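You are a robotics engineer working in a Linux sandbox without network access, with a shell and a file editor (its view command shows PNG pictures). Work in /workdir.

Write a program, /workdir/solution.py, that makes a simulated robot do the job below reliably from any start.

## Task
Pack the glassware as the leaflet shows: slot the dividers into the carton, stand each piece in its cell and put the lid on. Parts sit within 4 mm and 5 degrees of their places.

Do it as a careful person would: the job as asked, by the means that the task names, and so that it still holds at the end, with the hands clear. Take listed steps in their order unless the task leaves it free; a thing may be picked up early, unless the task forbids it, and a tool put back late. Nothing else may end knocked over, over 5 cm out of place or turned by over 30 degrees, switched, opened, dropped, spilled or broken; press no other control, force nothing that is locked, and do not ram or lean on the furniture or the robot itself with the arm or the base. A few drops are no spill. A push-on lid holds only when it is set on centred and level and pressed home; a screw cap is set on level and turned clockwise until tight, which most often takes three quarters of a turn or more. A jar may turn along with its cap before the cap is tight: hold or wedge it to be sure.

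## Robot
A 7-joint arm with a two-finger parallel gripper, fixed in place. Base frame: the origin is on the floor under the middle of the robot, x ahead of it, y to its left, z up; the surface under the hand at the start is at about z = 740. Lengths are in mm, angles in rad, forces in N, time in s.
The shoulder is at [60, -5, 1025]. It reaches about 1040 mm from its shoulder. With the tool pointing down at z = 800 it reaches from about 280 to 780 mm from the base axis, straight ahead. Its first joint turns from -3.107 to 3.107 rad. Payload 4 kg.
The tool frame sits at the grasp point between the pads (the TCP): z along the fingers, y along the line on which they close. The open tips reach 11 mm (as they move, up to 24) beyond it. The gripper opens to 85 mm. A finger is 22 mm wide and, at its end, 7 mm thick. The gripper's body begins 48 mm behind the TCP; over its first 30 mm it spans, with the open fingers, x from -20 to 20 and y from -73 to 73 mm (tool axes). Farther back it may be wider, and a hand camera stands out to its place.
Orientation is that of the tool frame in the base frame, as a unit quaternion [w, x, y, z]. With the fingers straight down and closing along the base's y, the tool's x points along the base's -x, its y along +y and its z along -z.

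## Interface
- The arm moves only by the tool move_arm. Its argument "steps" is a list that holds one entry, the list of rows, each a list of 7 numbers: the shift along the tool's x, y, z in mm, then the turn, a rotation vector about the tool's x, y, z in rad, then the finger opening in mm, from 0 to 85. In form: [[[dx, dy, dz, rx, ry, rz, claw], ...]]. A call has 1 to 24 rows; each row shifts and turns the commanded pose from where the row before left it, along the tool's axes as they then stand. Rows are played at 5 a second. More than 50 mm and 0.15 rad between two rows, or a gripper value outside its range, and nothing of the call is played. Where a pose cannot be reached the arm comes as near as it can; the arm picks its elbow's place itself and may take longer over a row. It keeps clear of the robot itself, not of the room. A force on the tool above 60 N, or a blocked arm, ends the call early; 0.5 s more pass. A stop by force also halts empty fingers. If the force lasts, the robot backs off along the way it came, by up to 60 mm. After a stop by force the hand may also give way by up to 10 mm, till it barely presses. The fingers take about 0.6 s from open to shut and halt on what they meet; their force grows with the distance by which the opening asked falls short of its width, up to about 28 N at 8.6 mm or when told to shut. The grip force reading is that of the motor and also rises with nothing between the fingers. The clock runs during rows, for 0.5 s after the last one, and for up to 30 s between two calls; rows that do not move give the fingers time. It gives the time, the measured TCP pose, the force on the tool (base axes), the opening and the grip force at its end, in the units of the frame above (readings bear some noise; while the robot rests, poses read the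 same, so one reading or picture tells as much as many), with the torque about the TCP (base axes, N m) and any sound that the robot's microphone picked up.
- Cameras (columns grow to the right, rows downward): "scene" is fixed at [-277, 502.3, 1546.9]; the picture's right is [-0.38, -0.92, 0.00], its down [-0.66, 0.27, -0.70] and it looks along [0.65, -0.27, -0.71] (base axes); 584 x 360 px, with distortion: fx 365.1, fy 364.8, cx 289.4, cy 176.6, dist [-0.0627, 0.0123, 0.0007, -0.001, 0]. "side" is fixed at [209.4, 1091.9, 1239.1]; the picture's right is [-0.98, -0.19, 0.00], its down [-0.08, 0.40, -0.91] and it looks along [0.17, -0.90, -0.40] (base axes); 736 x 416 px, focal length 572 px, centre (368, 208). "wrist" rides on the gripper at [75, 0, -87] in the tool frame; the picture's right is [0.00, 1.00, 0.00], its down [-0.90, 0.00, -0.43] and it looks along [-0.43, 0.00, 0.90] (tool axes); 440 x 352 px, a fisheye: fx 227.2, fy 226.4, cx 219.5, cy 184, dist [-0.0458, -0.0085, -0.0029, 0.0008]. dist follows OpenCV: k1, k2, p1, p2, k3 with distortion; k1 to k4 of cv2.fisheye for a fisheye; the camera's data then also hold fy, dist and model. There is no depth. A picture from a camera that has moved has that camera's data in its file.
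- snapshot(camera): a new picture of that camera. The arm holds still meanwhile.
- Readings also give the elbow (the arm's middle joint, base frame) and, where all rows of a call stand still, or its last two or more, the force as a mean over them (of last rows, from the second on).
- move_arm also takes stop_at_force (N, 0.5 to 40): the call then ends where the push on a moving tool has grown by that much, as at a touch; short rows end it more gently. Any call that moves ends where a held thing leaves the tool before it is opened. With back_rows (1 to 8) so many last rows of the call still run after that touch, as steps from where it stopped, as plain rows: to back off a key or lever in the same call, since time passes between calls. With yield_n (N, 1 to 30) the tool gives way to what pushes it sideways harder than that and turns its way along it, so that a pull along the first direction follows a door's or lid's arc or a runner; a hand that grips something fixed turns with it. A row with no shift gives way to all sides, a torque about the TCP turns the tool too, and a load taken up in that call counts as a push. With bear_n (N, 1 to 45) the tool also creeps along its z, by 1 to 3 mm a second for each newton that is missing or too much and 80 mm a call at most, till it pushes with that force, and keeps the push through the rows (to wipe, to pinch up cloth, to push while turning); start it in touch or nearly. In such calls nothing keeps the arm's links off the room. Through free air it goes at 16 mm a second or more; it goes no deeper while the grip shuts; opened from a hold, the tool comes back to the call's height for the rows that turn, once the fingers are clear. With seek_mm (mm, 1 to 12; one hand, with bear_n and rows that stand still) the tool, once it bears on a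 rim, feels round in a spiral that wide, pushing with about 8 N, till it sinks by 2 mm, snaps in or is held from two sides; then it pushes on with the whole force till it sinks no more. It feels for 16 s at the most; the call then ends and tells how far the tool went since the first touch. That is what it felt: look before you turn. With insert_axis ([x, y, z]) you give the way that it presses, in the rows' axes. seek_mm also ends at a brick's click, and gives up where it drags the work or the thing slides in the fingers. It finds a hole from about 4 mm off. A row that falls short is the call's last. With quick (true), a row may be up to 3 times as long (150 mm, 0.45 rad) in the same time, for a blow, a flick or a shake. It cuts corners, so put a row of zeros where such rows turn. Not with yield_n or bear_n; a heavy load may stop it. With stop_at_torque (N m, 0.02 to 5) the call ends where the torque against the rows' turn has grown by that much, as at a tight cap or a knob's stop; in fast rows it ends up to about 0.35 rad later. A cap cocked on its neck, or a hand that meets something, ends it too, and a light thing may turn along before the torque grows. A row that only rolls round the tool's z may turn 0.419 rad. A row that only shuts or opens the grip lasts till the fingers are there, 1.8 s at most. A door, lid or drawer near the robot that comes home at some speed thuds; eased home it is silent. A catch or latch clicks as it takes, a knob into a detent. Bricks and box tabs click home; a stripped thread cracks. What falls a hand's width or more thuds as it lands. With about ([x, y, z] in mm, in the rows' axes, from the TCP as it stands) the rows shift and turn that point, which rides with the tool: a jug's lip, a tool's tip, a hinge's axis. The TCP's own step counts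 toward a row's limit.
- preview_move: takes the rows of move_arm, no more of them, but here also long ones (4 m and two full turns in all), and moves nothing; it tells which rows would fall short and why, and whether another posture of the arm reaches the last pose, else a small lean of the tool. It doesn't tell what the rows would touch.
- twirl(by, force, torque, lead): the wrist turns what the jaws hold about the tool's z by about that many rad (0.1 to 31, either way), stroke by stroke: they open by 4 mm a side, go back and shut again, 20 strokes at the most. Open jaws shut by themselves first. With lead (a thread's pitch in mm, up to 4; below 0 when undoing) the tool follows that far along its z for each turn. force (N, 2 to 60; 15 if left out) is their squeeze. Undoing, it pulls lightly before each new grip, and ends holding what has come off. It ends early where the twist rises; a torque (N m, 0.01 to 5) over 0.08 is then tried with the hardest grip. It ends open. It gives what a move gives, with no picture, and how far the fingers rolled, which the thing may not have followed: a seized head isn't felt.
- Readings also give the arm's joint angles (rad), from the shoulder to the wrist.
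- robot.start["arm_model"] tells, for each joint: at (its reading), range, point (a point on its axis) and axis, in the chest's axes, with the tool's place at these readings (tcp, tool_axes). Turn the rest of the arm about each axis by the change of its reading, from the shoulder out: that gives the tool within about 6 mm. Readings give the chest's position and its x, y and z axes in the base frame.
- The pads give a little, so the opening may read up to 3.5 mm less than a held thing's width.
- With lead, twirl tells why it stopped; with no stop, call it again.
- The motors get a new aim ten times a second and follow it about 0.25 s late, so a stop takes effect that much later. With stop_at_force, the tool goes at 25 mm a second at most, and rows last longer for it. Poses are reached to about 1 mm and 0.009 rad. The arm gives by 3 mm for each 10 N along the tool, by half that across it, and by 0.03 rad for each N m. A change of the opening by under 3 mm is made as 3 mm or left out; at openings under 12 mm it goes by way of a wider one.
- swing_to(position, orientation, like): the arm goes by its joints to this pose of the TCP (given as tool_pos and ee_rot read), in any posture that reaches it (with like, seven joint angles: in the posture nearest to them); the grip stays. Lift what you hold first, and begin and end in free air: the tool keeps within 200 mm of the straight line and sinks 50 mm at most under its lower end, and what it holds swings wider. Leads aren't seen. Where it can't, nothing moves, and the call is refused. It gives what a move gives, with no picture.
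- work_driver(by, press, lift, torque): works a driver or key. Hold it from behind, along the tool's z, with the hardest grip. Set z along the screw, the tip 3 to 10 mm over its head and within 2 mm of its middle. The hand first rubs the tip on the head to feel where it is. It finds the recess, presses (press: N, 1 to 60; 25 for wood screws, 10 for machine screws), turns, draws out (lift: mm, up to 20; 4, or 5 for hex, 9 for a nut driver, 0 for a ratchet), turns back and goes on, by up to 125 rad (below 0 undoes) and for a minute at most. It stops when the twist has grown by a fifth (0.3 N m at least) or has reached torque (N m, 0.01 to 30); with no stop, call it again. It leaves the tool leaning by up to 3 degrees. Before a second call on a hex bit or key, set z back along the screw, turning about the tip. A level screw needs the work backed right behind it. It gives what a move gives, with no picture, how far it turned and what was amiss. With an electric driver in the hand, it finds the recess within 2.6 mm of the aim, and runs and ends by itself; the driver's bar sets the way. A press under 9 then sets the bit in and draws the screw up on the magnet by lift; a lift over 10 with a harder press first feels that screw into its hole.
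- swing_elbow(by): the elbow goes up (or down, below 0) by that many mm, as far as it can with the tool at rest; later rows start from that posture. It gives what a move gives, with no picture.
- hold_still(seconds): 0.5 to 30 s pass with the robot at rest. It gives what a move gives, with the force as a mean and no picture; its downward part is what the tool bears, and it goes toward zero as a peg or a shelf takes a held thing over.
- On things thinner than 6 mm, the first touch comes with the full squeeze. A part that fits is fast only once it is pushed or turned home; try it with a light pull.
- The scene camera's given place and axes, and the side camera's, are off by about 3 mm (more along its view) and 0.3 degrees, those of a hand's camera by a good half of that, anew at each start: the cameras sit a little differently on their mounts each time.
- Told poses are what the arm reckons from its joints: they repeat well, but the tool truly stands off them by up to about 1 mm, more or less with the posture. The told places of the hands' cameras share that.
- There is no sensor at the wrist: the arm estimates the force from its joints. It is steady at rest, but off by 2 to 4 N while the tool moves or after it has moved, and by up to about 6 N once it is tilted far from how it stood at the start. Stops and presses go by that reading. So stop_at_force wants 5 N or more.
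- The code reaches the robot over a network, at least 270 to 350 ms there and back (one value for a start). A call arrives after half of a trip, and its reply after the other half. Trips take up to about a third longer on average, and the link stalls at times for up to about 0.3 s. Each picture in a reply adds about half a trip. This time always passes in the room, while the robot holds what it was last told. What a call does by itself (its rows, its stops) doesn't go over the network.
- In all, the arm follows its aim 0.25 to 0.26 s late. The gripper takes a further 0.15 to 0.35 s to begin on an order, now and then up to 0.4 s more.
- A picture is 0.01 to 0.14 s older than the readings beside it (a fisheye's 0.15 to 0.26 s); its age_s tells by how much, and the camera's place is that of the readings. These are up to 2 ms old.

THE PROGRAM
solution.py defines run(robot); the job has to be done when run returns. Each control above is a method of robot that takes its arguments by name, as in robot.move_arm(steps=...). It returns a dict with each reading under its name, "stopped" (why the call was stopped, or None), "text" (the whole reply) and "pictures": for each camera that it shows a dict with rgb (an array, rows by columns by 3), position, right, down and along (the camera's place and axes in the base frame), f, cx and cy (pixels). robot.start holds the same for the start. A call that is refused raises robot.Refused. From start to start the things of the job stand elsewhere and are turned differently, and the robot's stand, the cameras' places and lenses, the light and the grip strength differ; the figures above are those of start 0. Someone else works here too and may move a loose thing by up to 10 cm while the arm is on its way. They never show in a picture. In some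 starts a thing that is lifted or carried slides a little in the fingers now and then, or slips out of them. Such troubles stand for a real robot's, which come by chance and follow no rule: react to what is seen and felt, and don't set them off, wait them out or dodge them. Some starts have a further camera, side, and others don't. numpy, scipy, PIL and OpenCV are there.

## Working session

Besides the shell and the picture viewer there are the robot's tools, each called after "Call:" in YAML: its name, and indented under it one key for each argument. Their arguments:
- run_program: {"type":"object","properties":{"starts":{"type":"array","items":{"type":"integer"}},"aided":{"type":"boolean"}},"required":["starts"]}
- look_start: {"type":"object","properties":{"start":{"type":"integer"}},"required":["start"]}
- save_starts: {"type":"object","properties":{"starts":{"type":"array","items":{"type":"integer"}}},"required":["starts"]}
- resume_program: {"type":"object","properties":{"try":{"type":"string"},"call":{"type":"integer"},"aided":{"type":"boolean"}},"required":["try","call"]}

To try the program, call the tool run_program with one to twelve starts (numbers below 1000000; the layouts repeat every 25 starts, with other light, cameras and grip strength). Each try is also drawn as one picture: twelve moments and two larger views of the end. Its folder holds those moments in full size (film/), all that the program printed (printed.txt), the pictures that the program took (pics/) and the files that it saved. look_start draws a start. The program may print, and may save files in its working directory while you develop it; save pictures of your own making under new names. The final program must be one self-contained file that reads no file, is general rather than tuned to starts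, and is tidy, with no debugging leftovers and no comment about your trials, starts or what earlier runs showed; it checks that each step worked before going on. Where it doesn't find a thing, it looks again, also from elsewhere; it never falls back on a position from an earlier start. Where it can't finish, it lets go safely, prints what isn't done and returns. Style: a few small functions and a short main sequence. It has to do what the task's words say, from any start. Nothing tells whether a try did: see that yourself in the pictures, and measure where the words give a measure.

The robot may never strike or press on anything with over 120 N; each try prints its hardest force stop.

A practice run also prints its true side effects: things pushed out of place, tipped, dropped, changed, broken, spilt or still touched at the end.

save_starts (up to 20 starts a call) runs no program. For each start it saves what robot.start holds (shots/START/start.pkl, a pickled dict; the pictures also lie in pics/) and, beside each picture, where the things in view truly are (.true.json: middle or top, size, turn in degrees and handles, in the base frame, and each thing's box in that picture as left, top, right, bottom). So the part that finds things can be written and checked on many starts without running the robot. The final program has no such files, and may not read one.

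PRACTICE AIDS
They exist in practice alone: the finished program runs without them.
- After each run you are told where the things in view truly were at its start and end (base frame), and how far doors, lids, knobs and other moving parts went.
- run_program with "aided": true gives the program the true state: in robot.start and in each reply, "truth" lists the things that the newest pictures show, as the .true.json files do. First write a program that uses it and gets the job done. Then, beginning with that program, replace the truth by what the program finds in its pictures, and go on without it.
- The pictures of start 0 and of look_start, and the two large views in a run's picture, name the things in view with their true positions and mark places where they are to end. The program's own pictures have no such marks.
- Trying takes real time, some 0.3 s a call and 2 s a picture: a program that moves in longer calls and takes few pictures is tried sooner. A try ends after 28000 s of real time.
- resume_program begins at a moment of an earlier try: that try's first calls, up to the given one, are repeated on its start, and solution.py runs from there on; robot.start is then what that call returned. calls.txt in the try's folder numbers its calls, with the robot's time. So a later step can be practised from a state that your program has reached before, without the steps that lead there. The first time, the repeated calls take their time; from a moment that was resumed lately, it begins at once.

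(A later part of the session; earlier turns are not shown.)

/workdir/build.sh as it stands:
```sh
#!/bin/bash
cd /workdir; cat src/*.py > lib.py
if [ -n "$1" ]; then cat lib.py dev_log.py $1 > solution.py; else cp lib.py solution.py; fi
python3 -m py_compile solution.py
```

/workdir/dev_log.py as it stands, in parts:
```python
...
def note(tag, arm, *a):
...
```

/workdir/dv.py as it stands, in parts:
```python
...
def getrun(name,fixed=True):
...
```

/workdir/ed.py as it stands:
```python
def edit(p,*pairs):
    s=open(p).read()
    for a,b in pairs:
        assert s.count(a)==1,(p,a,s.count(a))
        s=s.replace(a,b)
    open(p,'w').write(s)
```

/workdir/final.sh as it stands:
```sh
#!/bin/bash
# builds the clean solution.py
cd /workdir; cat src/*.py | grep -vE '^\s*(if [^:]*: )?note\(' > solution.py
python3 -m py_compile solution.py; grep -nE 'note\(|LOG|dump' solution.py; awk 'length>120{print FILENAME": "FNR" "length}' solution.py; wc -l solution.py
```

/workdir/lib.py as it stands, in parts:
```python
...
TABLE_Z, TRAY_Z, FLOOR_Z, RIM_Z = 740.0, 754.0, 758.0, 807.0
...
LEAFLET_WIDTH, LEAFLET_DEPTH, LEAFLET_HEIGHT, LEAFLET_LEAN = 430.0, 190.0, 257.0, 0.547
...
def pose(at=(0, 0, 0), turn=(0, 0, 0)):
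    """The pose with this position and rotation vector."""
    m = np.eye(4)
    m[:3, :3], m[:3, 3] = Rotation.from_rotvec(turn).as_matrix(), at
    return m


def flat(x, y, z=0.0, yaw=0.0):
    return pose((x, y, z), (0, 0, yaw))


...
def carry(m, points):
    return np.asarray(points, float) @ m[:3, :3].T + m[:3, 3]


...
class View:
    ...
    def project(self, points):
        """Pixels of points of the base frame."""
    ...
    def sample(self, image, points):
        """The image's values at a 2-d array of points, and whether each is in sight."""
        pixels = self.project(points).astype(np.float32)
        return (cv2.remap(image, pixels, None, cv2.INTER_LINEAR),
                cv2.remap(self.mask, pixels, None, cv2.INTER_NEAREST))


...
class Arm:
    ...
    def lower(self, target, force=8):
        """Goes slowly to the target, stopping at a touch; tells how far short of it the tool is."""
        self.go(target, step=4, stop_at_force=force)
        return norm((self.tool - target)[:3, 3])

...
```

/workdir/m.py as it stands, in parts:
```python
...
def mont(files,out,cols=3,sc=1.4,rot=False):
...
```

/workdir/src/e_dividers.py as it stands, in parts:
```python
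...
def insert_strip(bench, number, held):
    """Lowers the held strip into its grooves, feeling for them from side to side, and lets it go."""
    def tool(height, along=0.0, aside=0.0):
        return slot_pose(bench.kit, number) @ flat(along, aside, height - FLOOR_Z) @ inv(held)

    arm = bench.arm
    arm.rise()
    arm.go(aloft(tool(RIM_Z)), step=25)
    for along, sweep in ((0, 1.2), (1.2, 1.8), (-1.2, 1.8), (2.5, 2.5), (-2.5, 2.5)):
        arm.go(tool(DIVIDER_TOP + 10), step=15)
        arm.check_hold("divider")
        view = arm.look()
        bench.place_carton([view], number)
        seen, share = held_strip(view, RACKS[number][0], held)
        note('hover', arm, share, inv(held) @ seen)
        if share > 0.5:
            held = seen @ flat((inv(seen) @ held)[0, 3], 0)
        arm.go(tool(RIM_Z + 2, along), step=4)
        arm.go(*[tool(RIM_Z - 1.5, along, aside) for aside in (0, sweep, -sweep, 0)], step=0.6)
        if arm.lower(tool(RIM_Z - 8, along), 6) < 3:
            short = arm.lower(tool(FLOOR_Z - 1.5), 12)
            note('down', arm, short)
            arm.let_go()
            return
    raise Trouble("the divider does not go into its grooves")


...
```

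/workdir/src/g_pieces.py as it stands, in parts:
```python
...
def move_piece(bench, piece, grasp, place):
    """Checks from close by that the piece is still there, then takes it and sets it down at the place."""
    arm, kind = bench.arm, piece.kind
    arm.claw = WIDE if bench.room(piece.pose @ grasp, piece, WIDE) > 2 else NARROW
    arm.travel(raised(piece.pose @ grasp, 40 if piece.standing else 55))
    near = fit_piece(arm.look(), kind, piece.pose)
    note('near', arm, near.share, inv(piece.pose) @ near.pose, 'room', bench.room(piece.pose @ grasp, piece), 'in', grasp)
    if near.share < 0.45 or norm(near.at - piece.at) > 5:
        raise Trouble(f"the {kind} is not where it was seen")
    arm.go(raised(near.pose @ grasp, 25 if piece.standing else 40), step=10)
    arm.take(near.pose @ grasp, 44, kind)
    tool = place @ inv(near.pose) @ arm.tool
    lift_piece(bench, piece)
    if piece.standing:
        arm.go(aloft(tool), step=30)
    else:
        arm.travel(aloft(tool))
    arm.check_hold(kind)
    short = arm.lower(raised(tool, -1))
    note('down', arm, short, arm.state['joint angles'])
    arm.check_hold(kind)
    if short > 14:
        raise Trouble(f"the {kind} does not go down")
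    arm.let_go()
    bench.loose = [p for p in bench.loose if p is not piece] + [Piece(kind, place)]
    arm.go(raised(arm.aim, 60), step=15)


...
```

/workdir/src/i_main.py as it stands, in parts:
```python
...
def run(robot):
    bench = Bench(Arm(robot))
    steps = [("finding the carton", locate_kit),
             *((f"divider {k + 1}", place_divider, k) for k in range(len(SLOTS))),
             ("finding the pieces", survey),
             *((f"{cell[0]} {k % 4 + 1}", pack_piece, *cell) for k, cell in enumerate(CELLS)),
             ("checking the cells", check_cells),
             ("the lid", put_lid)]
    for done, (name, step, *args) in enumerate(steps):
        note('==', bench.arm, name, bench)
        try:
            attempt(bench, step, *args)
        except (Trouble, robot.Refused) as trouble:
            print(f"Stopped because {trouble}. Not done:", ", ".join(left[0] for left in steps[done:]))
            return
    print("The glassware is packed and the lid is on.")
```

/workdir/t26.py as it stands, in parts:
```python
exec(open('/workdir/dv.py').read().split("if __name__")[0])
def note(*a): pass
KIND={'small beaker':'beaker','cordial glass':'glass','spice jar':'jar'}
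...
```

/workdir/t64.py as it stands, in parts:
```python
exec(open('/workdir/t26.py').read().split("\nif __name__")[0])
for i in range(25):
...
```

View /workdir/v/b.png

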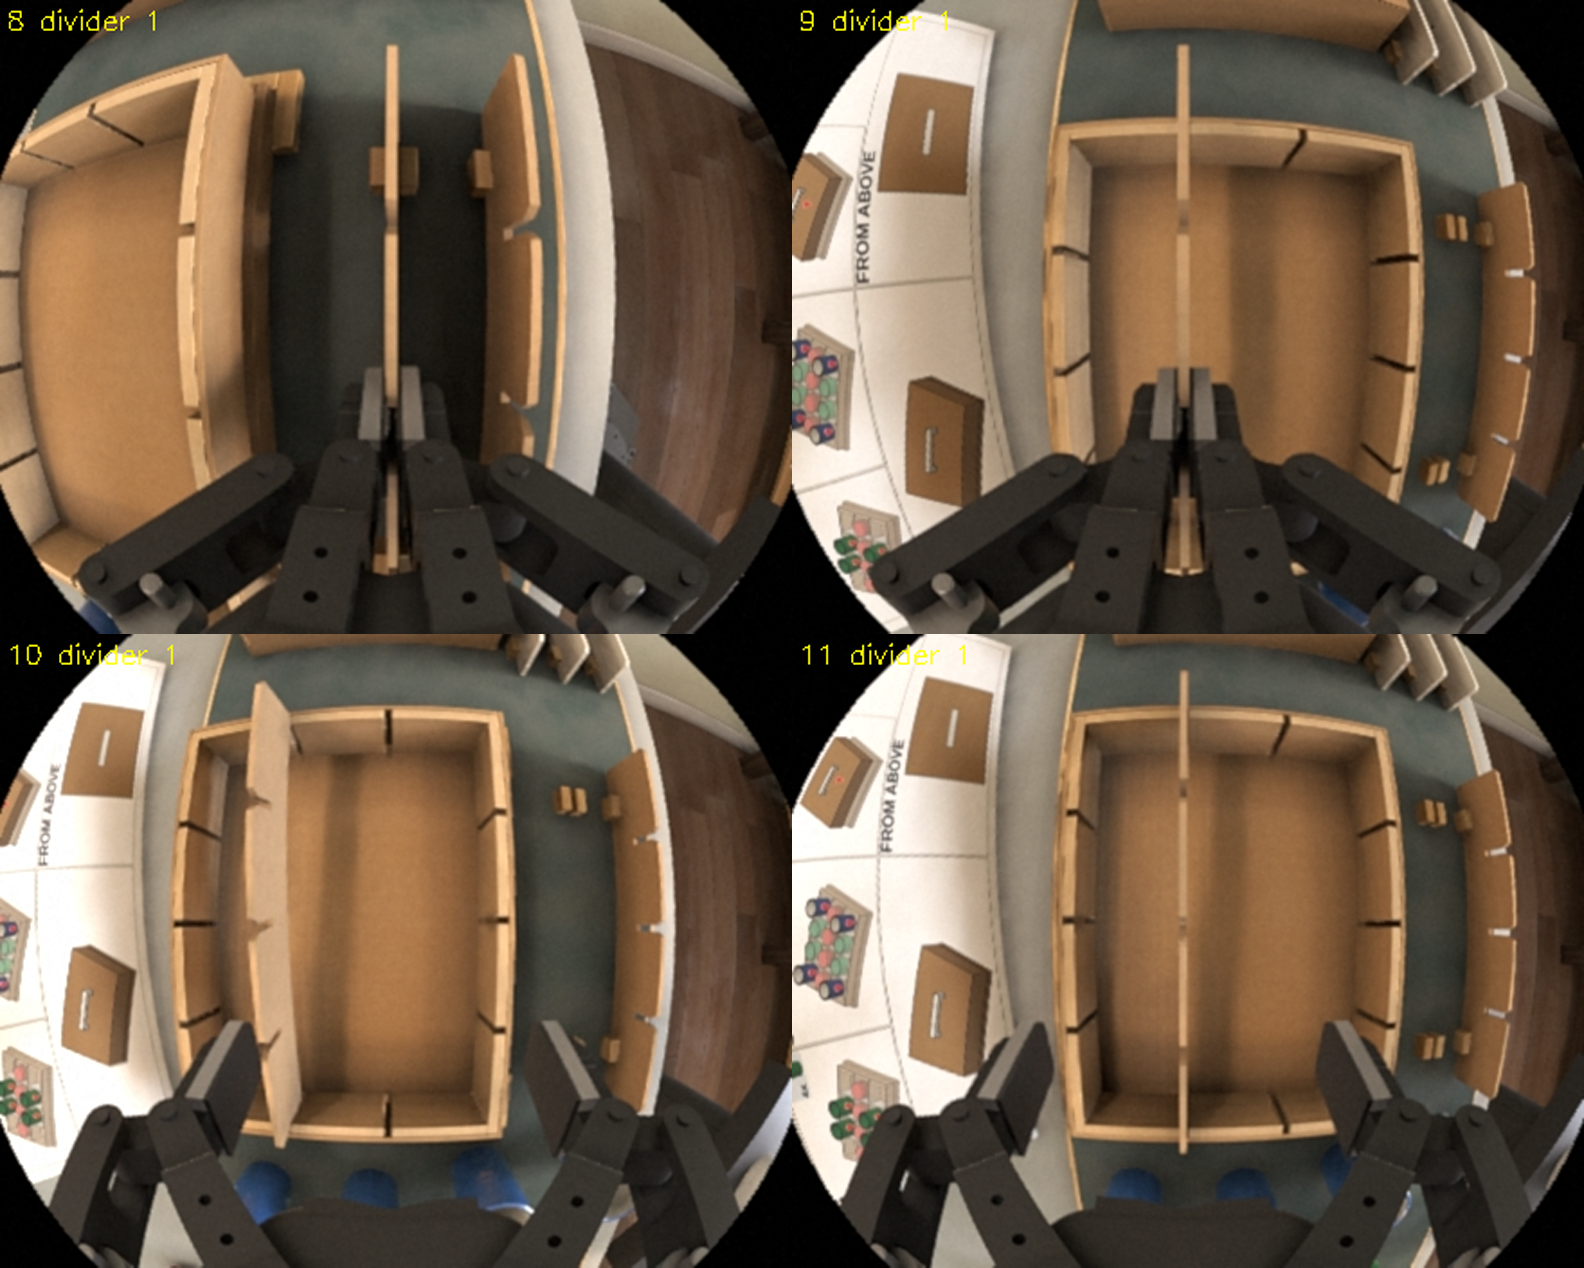

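```bash
cd /workdir && for d in runs/01[3-8]_* runs/020*; do awk -v d=${d:5} '$3=="=="{k=$4" "$5} /left the tool/ && $3=="SHORT"{print d, $1, k, $4,$5,$6, $12,$13,$14} /is not in the fingers/{print d,$1,k,"NOT IN FINGERS"}' $d/notes.txt; done; sed -n 1,30p runs/020_start3021/calls.txt | cut -c1-200
```

```text
015_start123 92 divider 2 [-16.8 0.3 44.5 in row 5:
015_start305 94 divider 2 [-16.6 -0.4 45.9 in row 5:
015_start305 376 jar 2 [-0.5 0.1 30.3 in row 5:
016_start206 195 divider 4 [-9.5 0.1 25.2 in row 6:
016_start206 574 glass 3 [-267.7 -27.9 0.5 in row 6:
016_start206 826 beaker 3 [0.1 0.3 21.3 in row 5:
016_start615 514 jar 4 [-0.5 -0.5 29.2 in row 5:
016_start807 388 jar 3 NOT IN FINGERS
016_start807 537 glass 3 [-449.6 -122.6 -0.5 in row 1:
016_start807 605 glass 3 [24.6 -0.2 61.5 in row 5:
017_start1014 296 jar 1 [0.0 0.2 25.0 in row 5:
017_start1014 327 jar 1 [0.0 -0.2 0.2 in row 5:
017_start1017 457 glass 1 NOT IN FINGERS
018_start2002 296 jar 1 [-0.4 -0.1 0.0 in row 5:
018_start2002 670 beaker 4 [-0.6 -0.2 24.6 in row 5:
018_start2003 60 divider 1 [-17.3 0.6 45.5 in row 5:
018_start2005 123 divider 3 [-18.0 -0.2 47.3 in row 5:
018_start2005 436 jar 4 [-0.3 -0.4 0.5 in row 6:
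018_start2008 308 jar 1 [0.4 0.5 3.6 in row 6:
018_start2008 397 jar 3 [-2.3 0.5 14.2 in row 5:
018_start2012 514 glass 1 [-0.1 0.3 -0.2 in row 10:
018_start2012 602 glass 3 [0.6 0.3 12.0 in row 6:
018_start2015 58 divider 1 [-16.9 -0.1 45.4 in row 5:
018_start2015 72 divider 1 [-14.2 0.6 37.4 in row 5:
018_start2023 478 glass 2 [0.1 -0.3 13.3 in row 6:
020_start3021 406 jar 2 [0.3 -0.1 -0.4 in row 6:
1 10.4 s swing_to
2 10.8 s snapshot
3 19.6 s swing_to
4 19.9 s snapshot
5 25.8 s swing_to
6 26.2 s snapshot
7 29.1 s swing_to
8 29.5 s snapshot
9 33.0 s swing_to
10 33.4 s snapshot
11 39.4 s swing_to
12 39.7 s snapshot
13 43.7 s swing_to
14 45.0 s move_arm
15 45.3 s snapshot
16 46.9 s move_arm
17 47.2 s snapshot
18 49.6 s move_arm
19 52.0 s move_arm
20 53.2 s move_arm
21 53.6 s snapshot
22 56.0 s move_arm
23 58.4 s move_arm
24 60.0 s move_arm
25 60.4 s snapshot
26 62.2 s move_arm
27 65.9 s move_arm
28 67.2 s move_arm
29 70.3 s move_arm
30 71.8 s move_arm
```

View /workdir/runs/020_start3021/film.png

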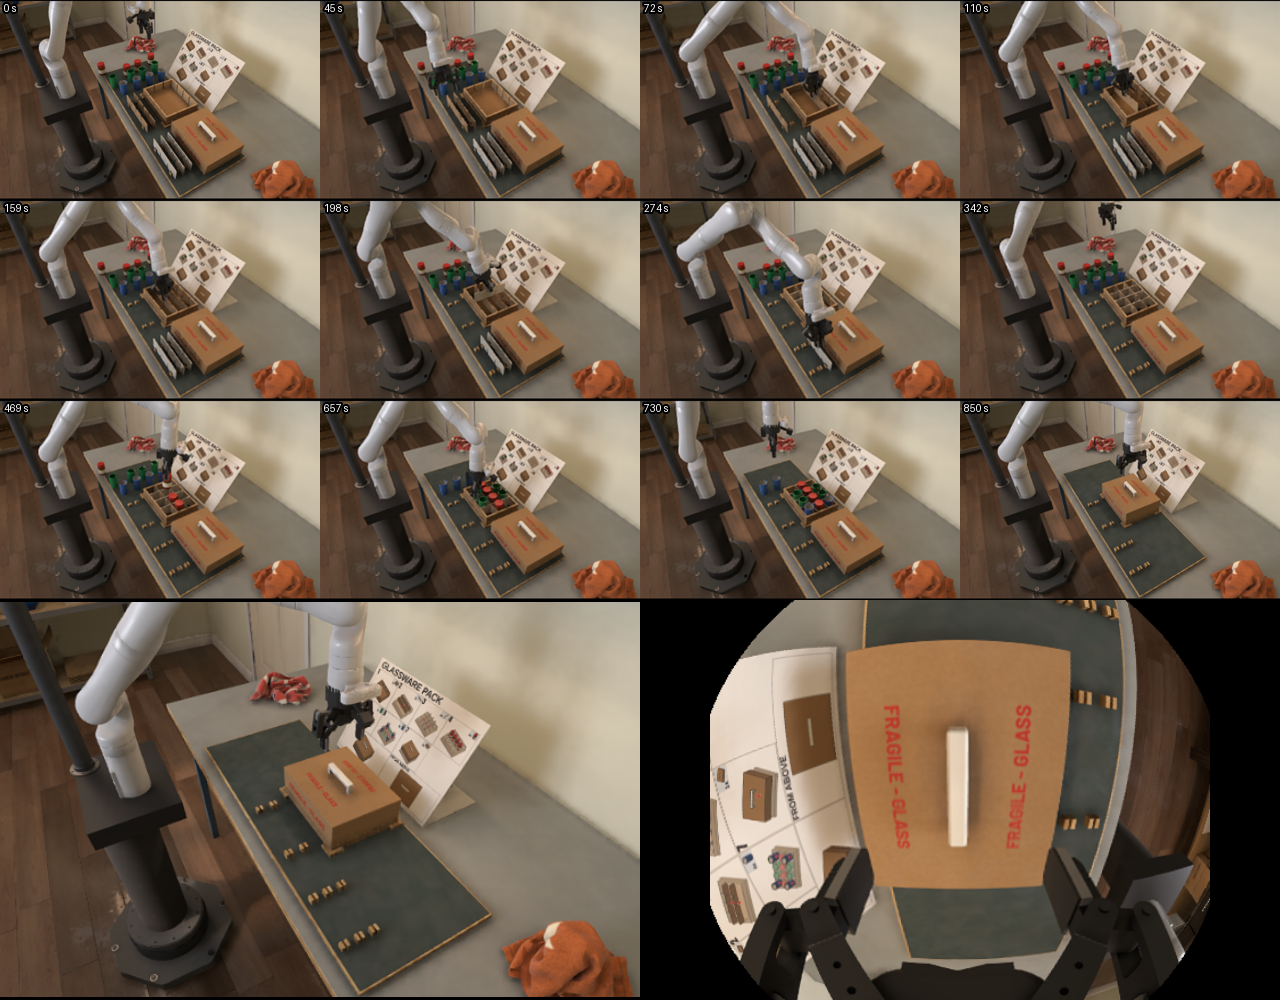

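```bash
cd /workdir && sed -i 's/    if short > 14:/    if short > 20:/' src/g_pieces.py && ./final.sh && python3 - <<'E'
import ast,collections,re
s=open('solution.py').read(); t=ast.parse(s)
names=collections.Counter(re.findall(r'[A-Za-z_]\w*',s))
defs=[]
for n in ast.walk(t):
    if isinstance(n,(ast.FunctionDef,ast.ClassDef)): defs.append(n.name)
    if isinstance(n,ast.alias): defs.append(n.asname or n.name)
for n in t.body:
    if isinstance(n,ast.Assign): defs+= [x.id for tg in n.targets for x in ast.walk(tg) if isinstance(x,ast.Name)]
print('unused',[d for d in defs if names[d]<2])
for f in ast.walk(t):
    if isinstance(f,ast.FunctionDef):
        st={x.id for x in ast.walk(f) if isinstance(x,ast.Name) and isinstance(x.ctx,ast.Store)}|{a.arg for a in f.args.args}
        ld={x.id for x in ast.walk(f) if isinstance(x,ast.Name) and isinstance(x.ctx,ast.Load)}
        if st-ld-{'_','self'}: print(f.name,st-ld-{'_'})
print(sorted([(f.end_lineno-f.lineno+1,f.name) for f in ast.walk(t) if isinstance(f,ast.FunctionDef)])[-12:])
E
```

```text
1183 solution.py
unused ['run']
insert_strip {'short'}
run {'name'}
[(16, 'cone_outline'), (16, 'search_lines'), (17, 'plan_move'), (17, 'project'), (19, 'match'), (19, 'posture'), (21, 'rest_pose'), (22, 'fit_edges'), (22, 'pack_piece'), (23, 'insert_strip'), (24, 'move_piece'), (30, 'put_lid')]
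```

```bash
cd /workdir && cat > t65.py <<'E'
exec(open('/workdir/t26.py').read().split("\nif __name__")[0])
import os,re
seen={}
for d in sorted(glob.glob('runs/01[6-8]_*')+glob.glob('runs/020_*'))[::-1]:
    i=int(d.split('start')[-1])%25
    if i in seen: continue
    L,V=getrun(d[5:]); K=L['kit']; ls=[]
    for l in open(d+'/notes.txt'):
        mm=re.search(r' field .*?\[(\S+) (\S+) (\S+) \| \S+ \S+ (\S+)\]',l)
        if mm: ls.append([float(x) for x in mm.groups()])
    if not ls: print(i,'none'); continue
    x,y,z,yaw=np.median(ls,0); P=K@flat(x,y,z,yaw/1000)@pose(turn=(-LEAFLET_LEAN,0,0))
    u,w=np.meshgrid(np.arange(0,430,1.4),np.arange(300,0,-1.4)); G=carry(P,np.dstack([u,0*u,w]))
    v=max(V[1:6],key=lambda v:v.sample(v.light,G)[1].mean())
    im=cv2.remap(v.cam['rgb'][:,:,::-1].copy(),v.project(G).astype(np.float32),None,cv2.INTER_CUBIC)
    cv2.putText(im,str(i),(3,16),0,.6,(255,0,0),2); seen[i]=im
print(sorted(seen)); m.mont([seen[i] for i in sorted(seen)],'v/a.png',5,1)
E
python3 t65.py
```

```text
[0, 1, 2, 3, 4, 5, 6, 7, 8, 9, 10, 11, 12, 13, 14, 15, 16, 17, 18, 19, 20, 21, 22, 23, 24]
```

View /workdir/v/a.png

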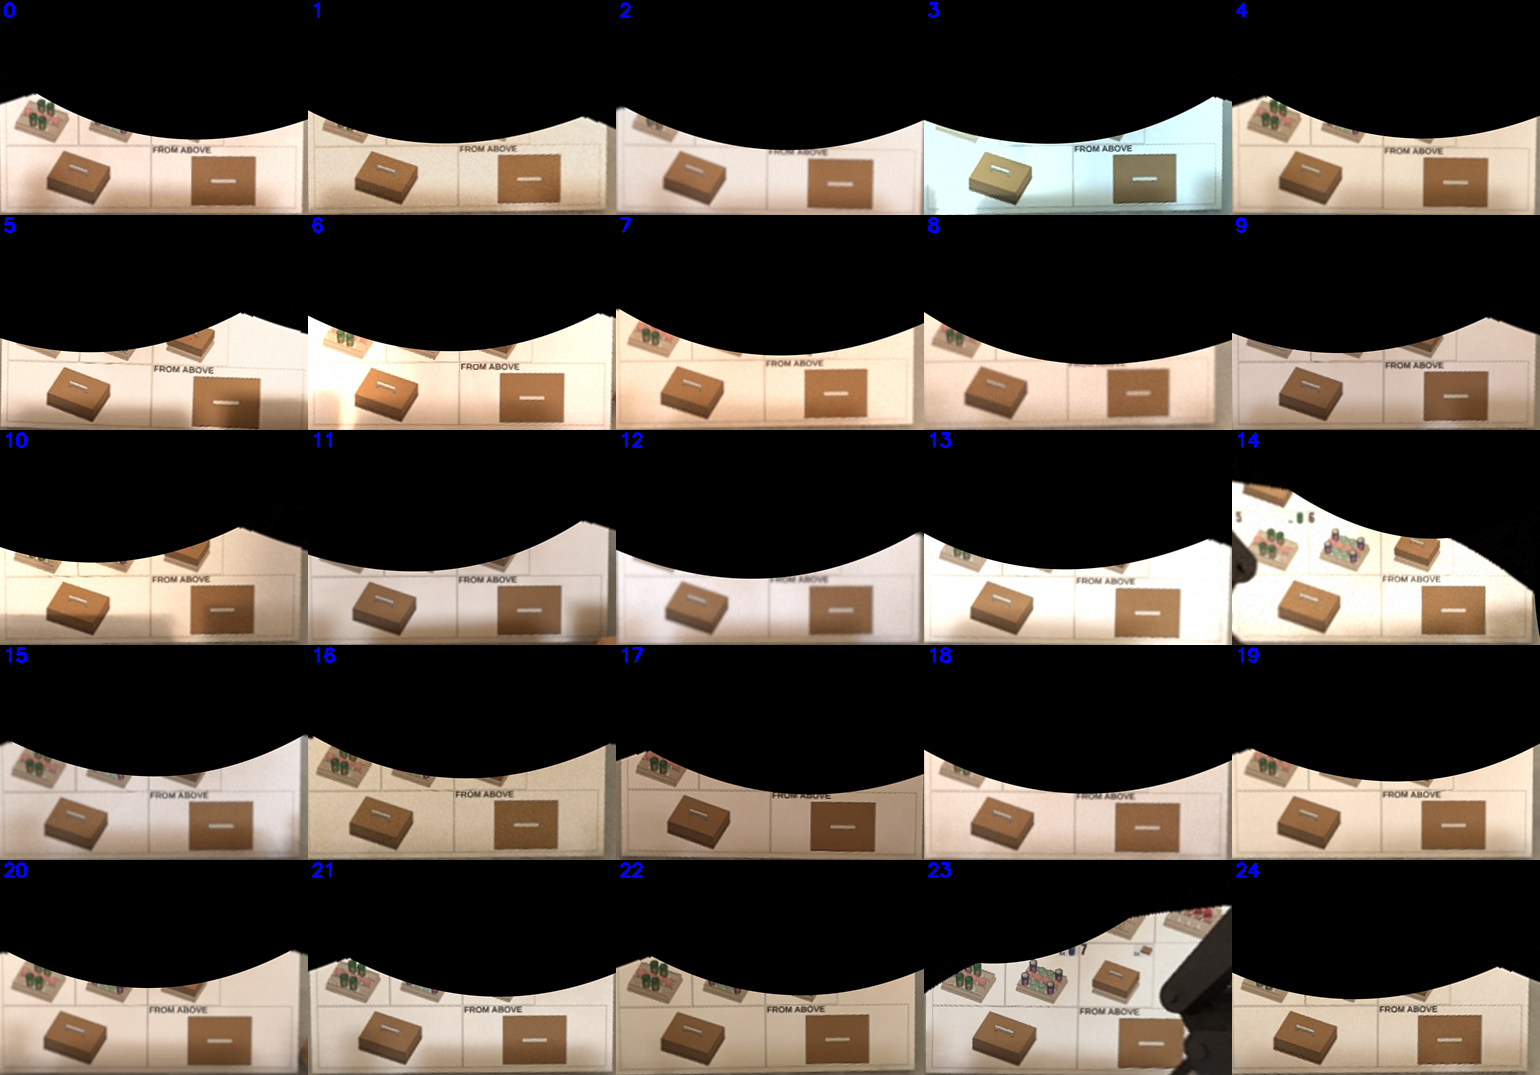

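```bash
cd /workdir && sed -i 's/np.arange(0,430,1.4),np.arange(300,0,-1.4)/np.arange(0,230,.75),np.arange(205,85,-.75)/; s/v=max(V\[1:6\],key=lambda v:v.sample(v.light,G)\[1\].mean())/v=max(V,key=lambda v:v.sample(v.light,G[::8,::8])[1].mean()+1e-5*cv2.contourArea(v.project(G[[0,0,-1,-1],[0,-1,-1,0]]).astype(np.float32)))/' t65.py && python3 t65.py
```

```text
[0, 1, 2, 3, 4, 5, 6, 7, 8, 9, 10, 11, 12, 13, 14, 15, 16, 17, 18, 19, 20, 21, 22, 23, 24]
```

View /workdir/v/a.png

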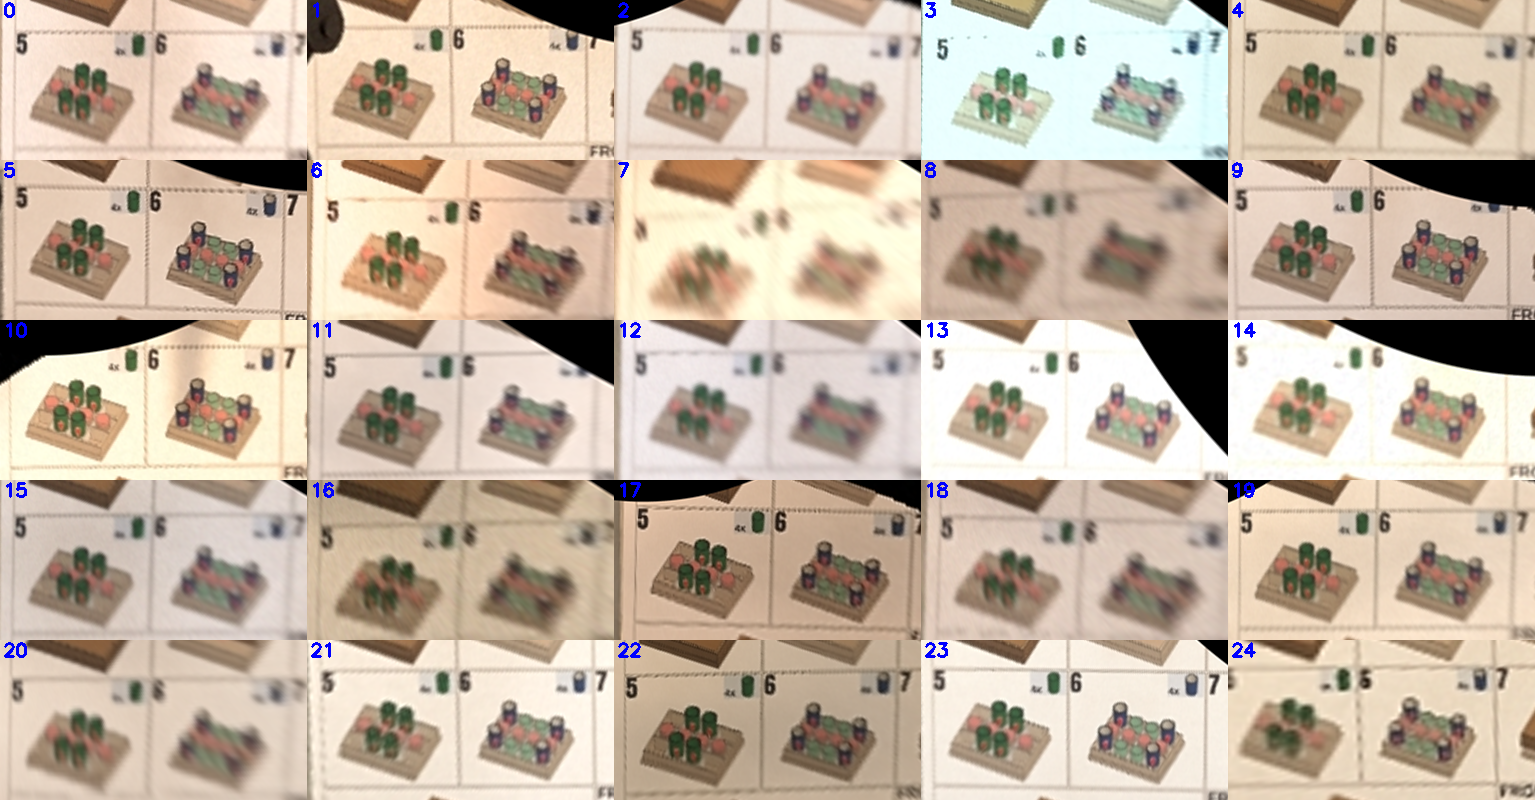

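```bash
cd /workdir && python3 - <<'E'
from ed import edit
edit('src/e_dividers.py',('''            short = arm.lower(tool(FLOOR_Z - 1.5), 12)
            note('down', arm, short)
''','''            arm.lower(tool(FLOOR_Z - 1.5), 12)
            note('down', arm, norm((arm.tool - tool(FLOOR_Z - 1.5))[:3, 3]))
'''))
edit('src/i_main.py',('(name, step, *args) in','(_, step, *args) in'),("bench.arm, name, bench","bench.arm, _, bench"))
E
./build.sh x_none.py
```

```text
(no output)
```

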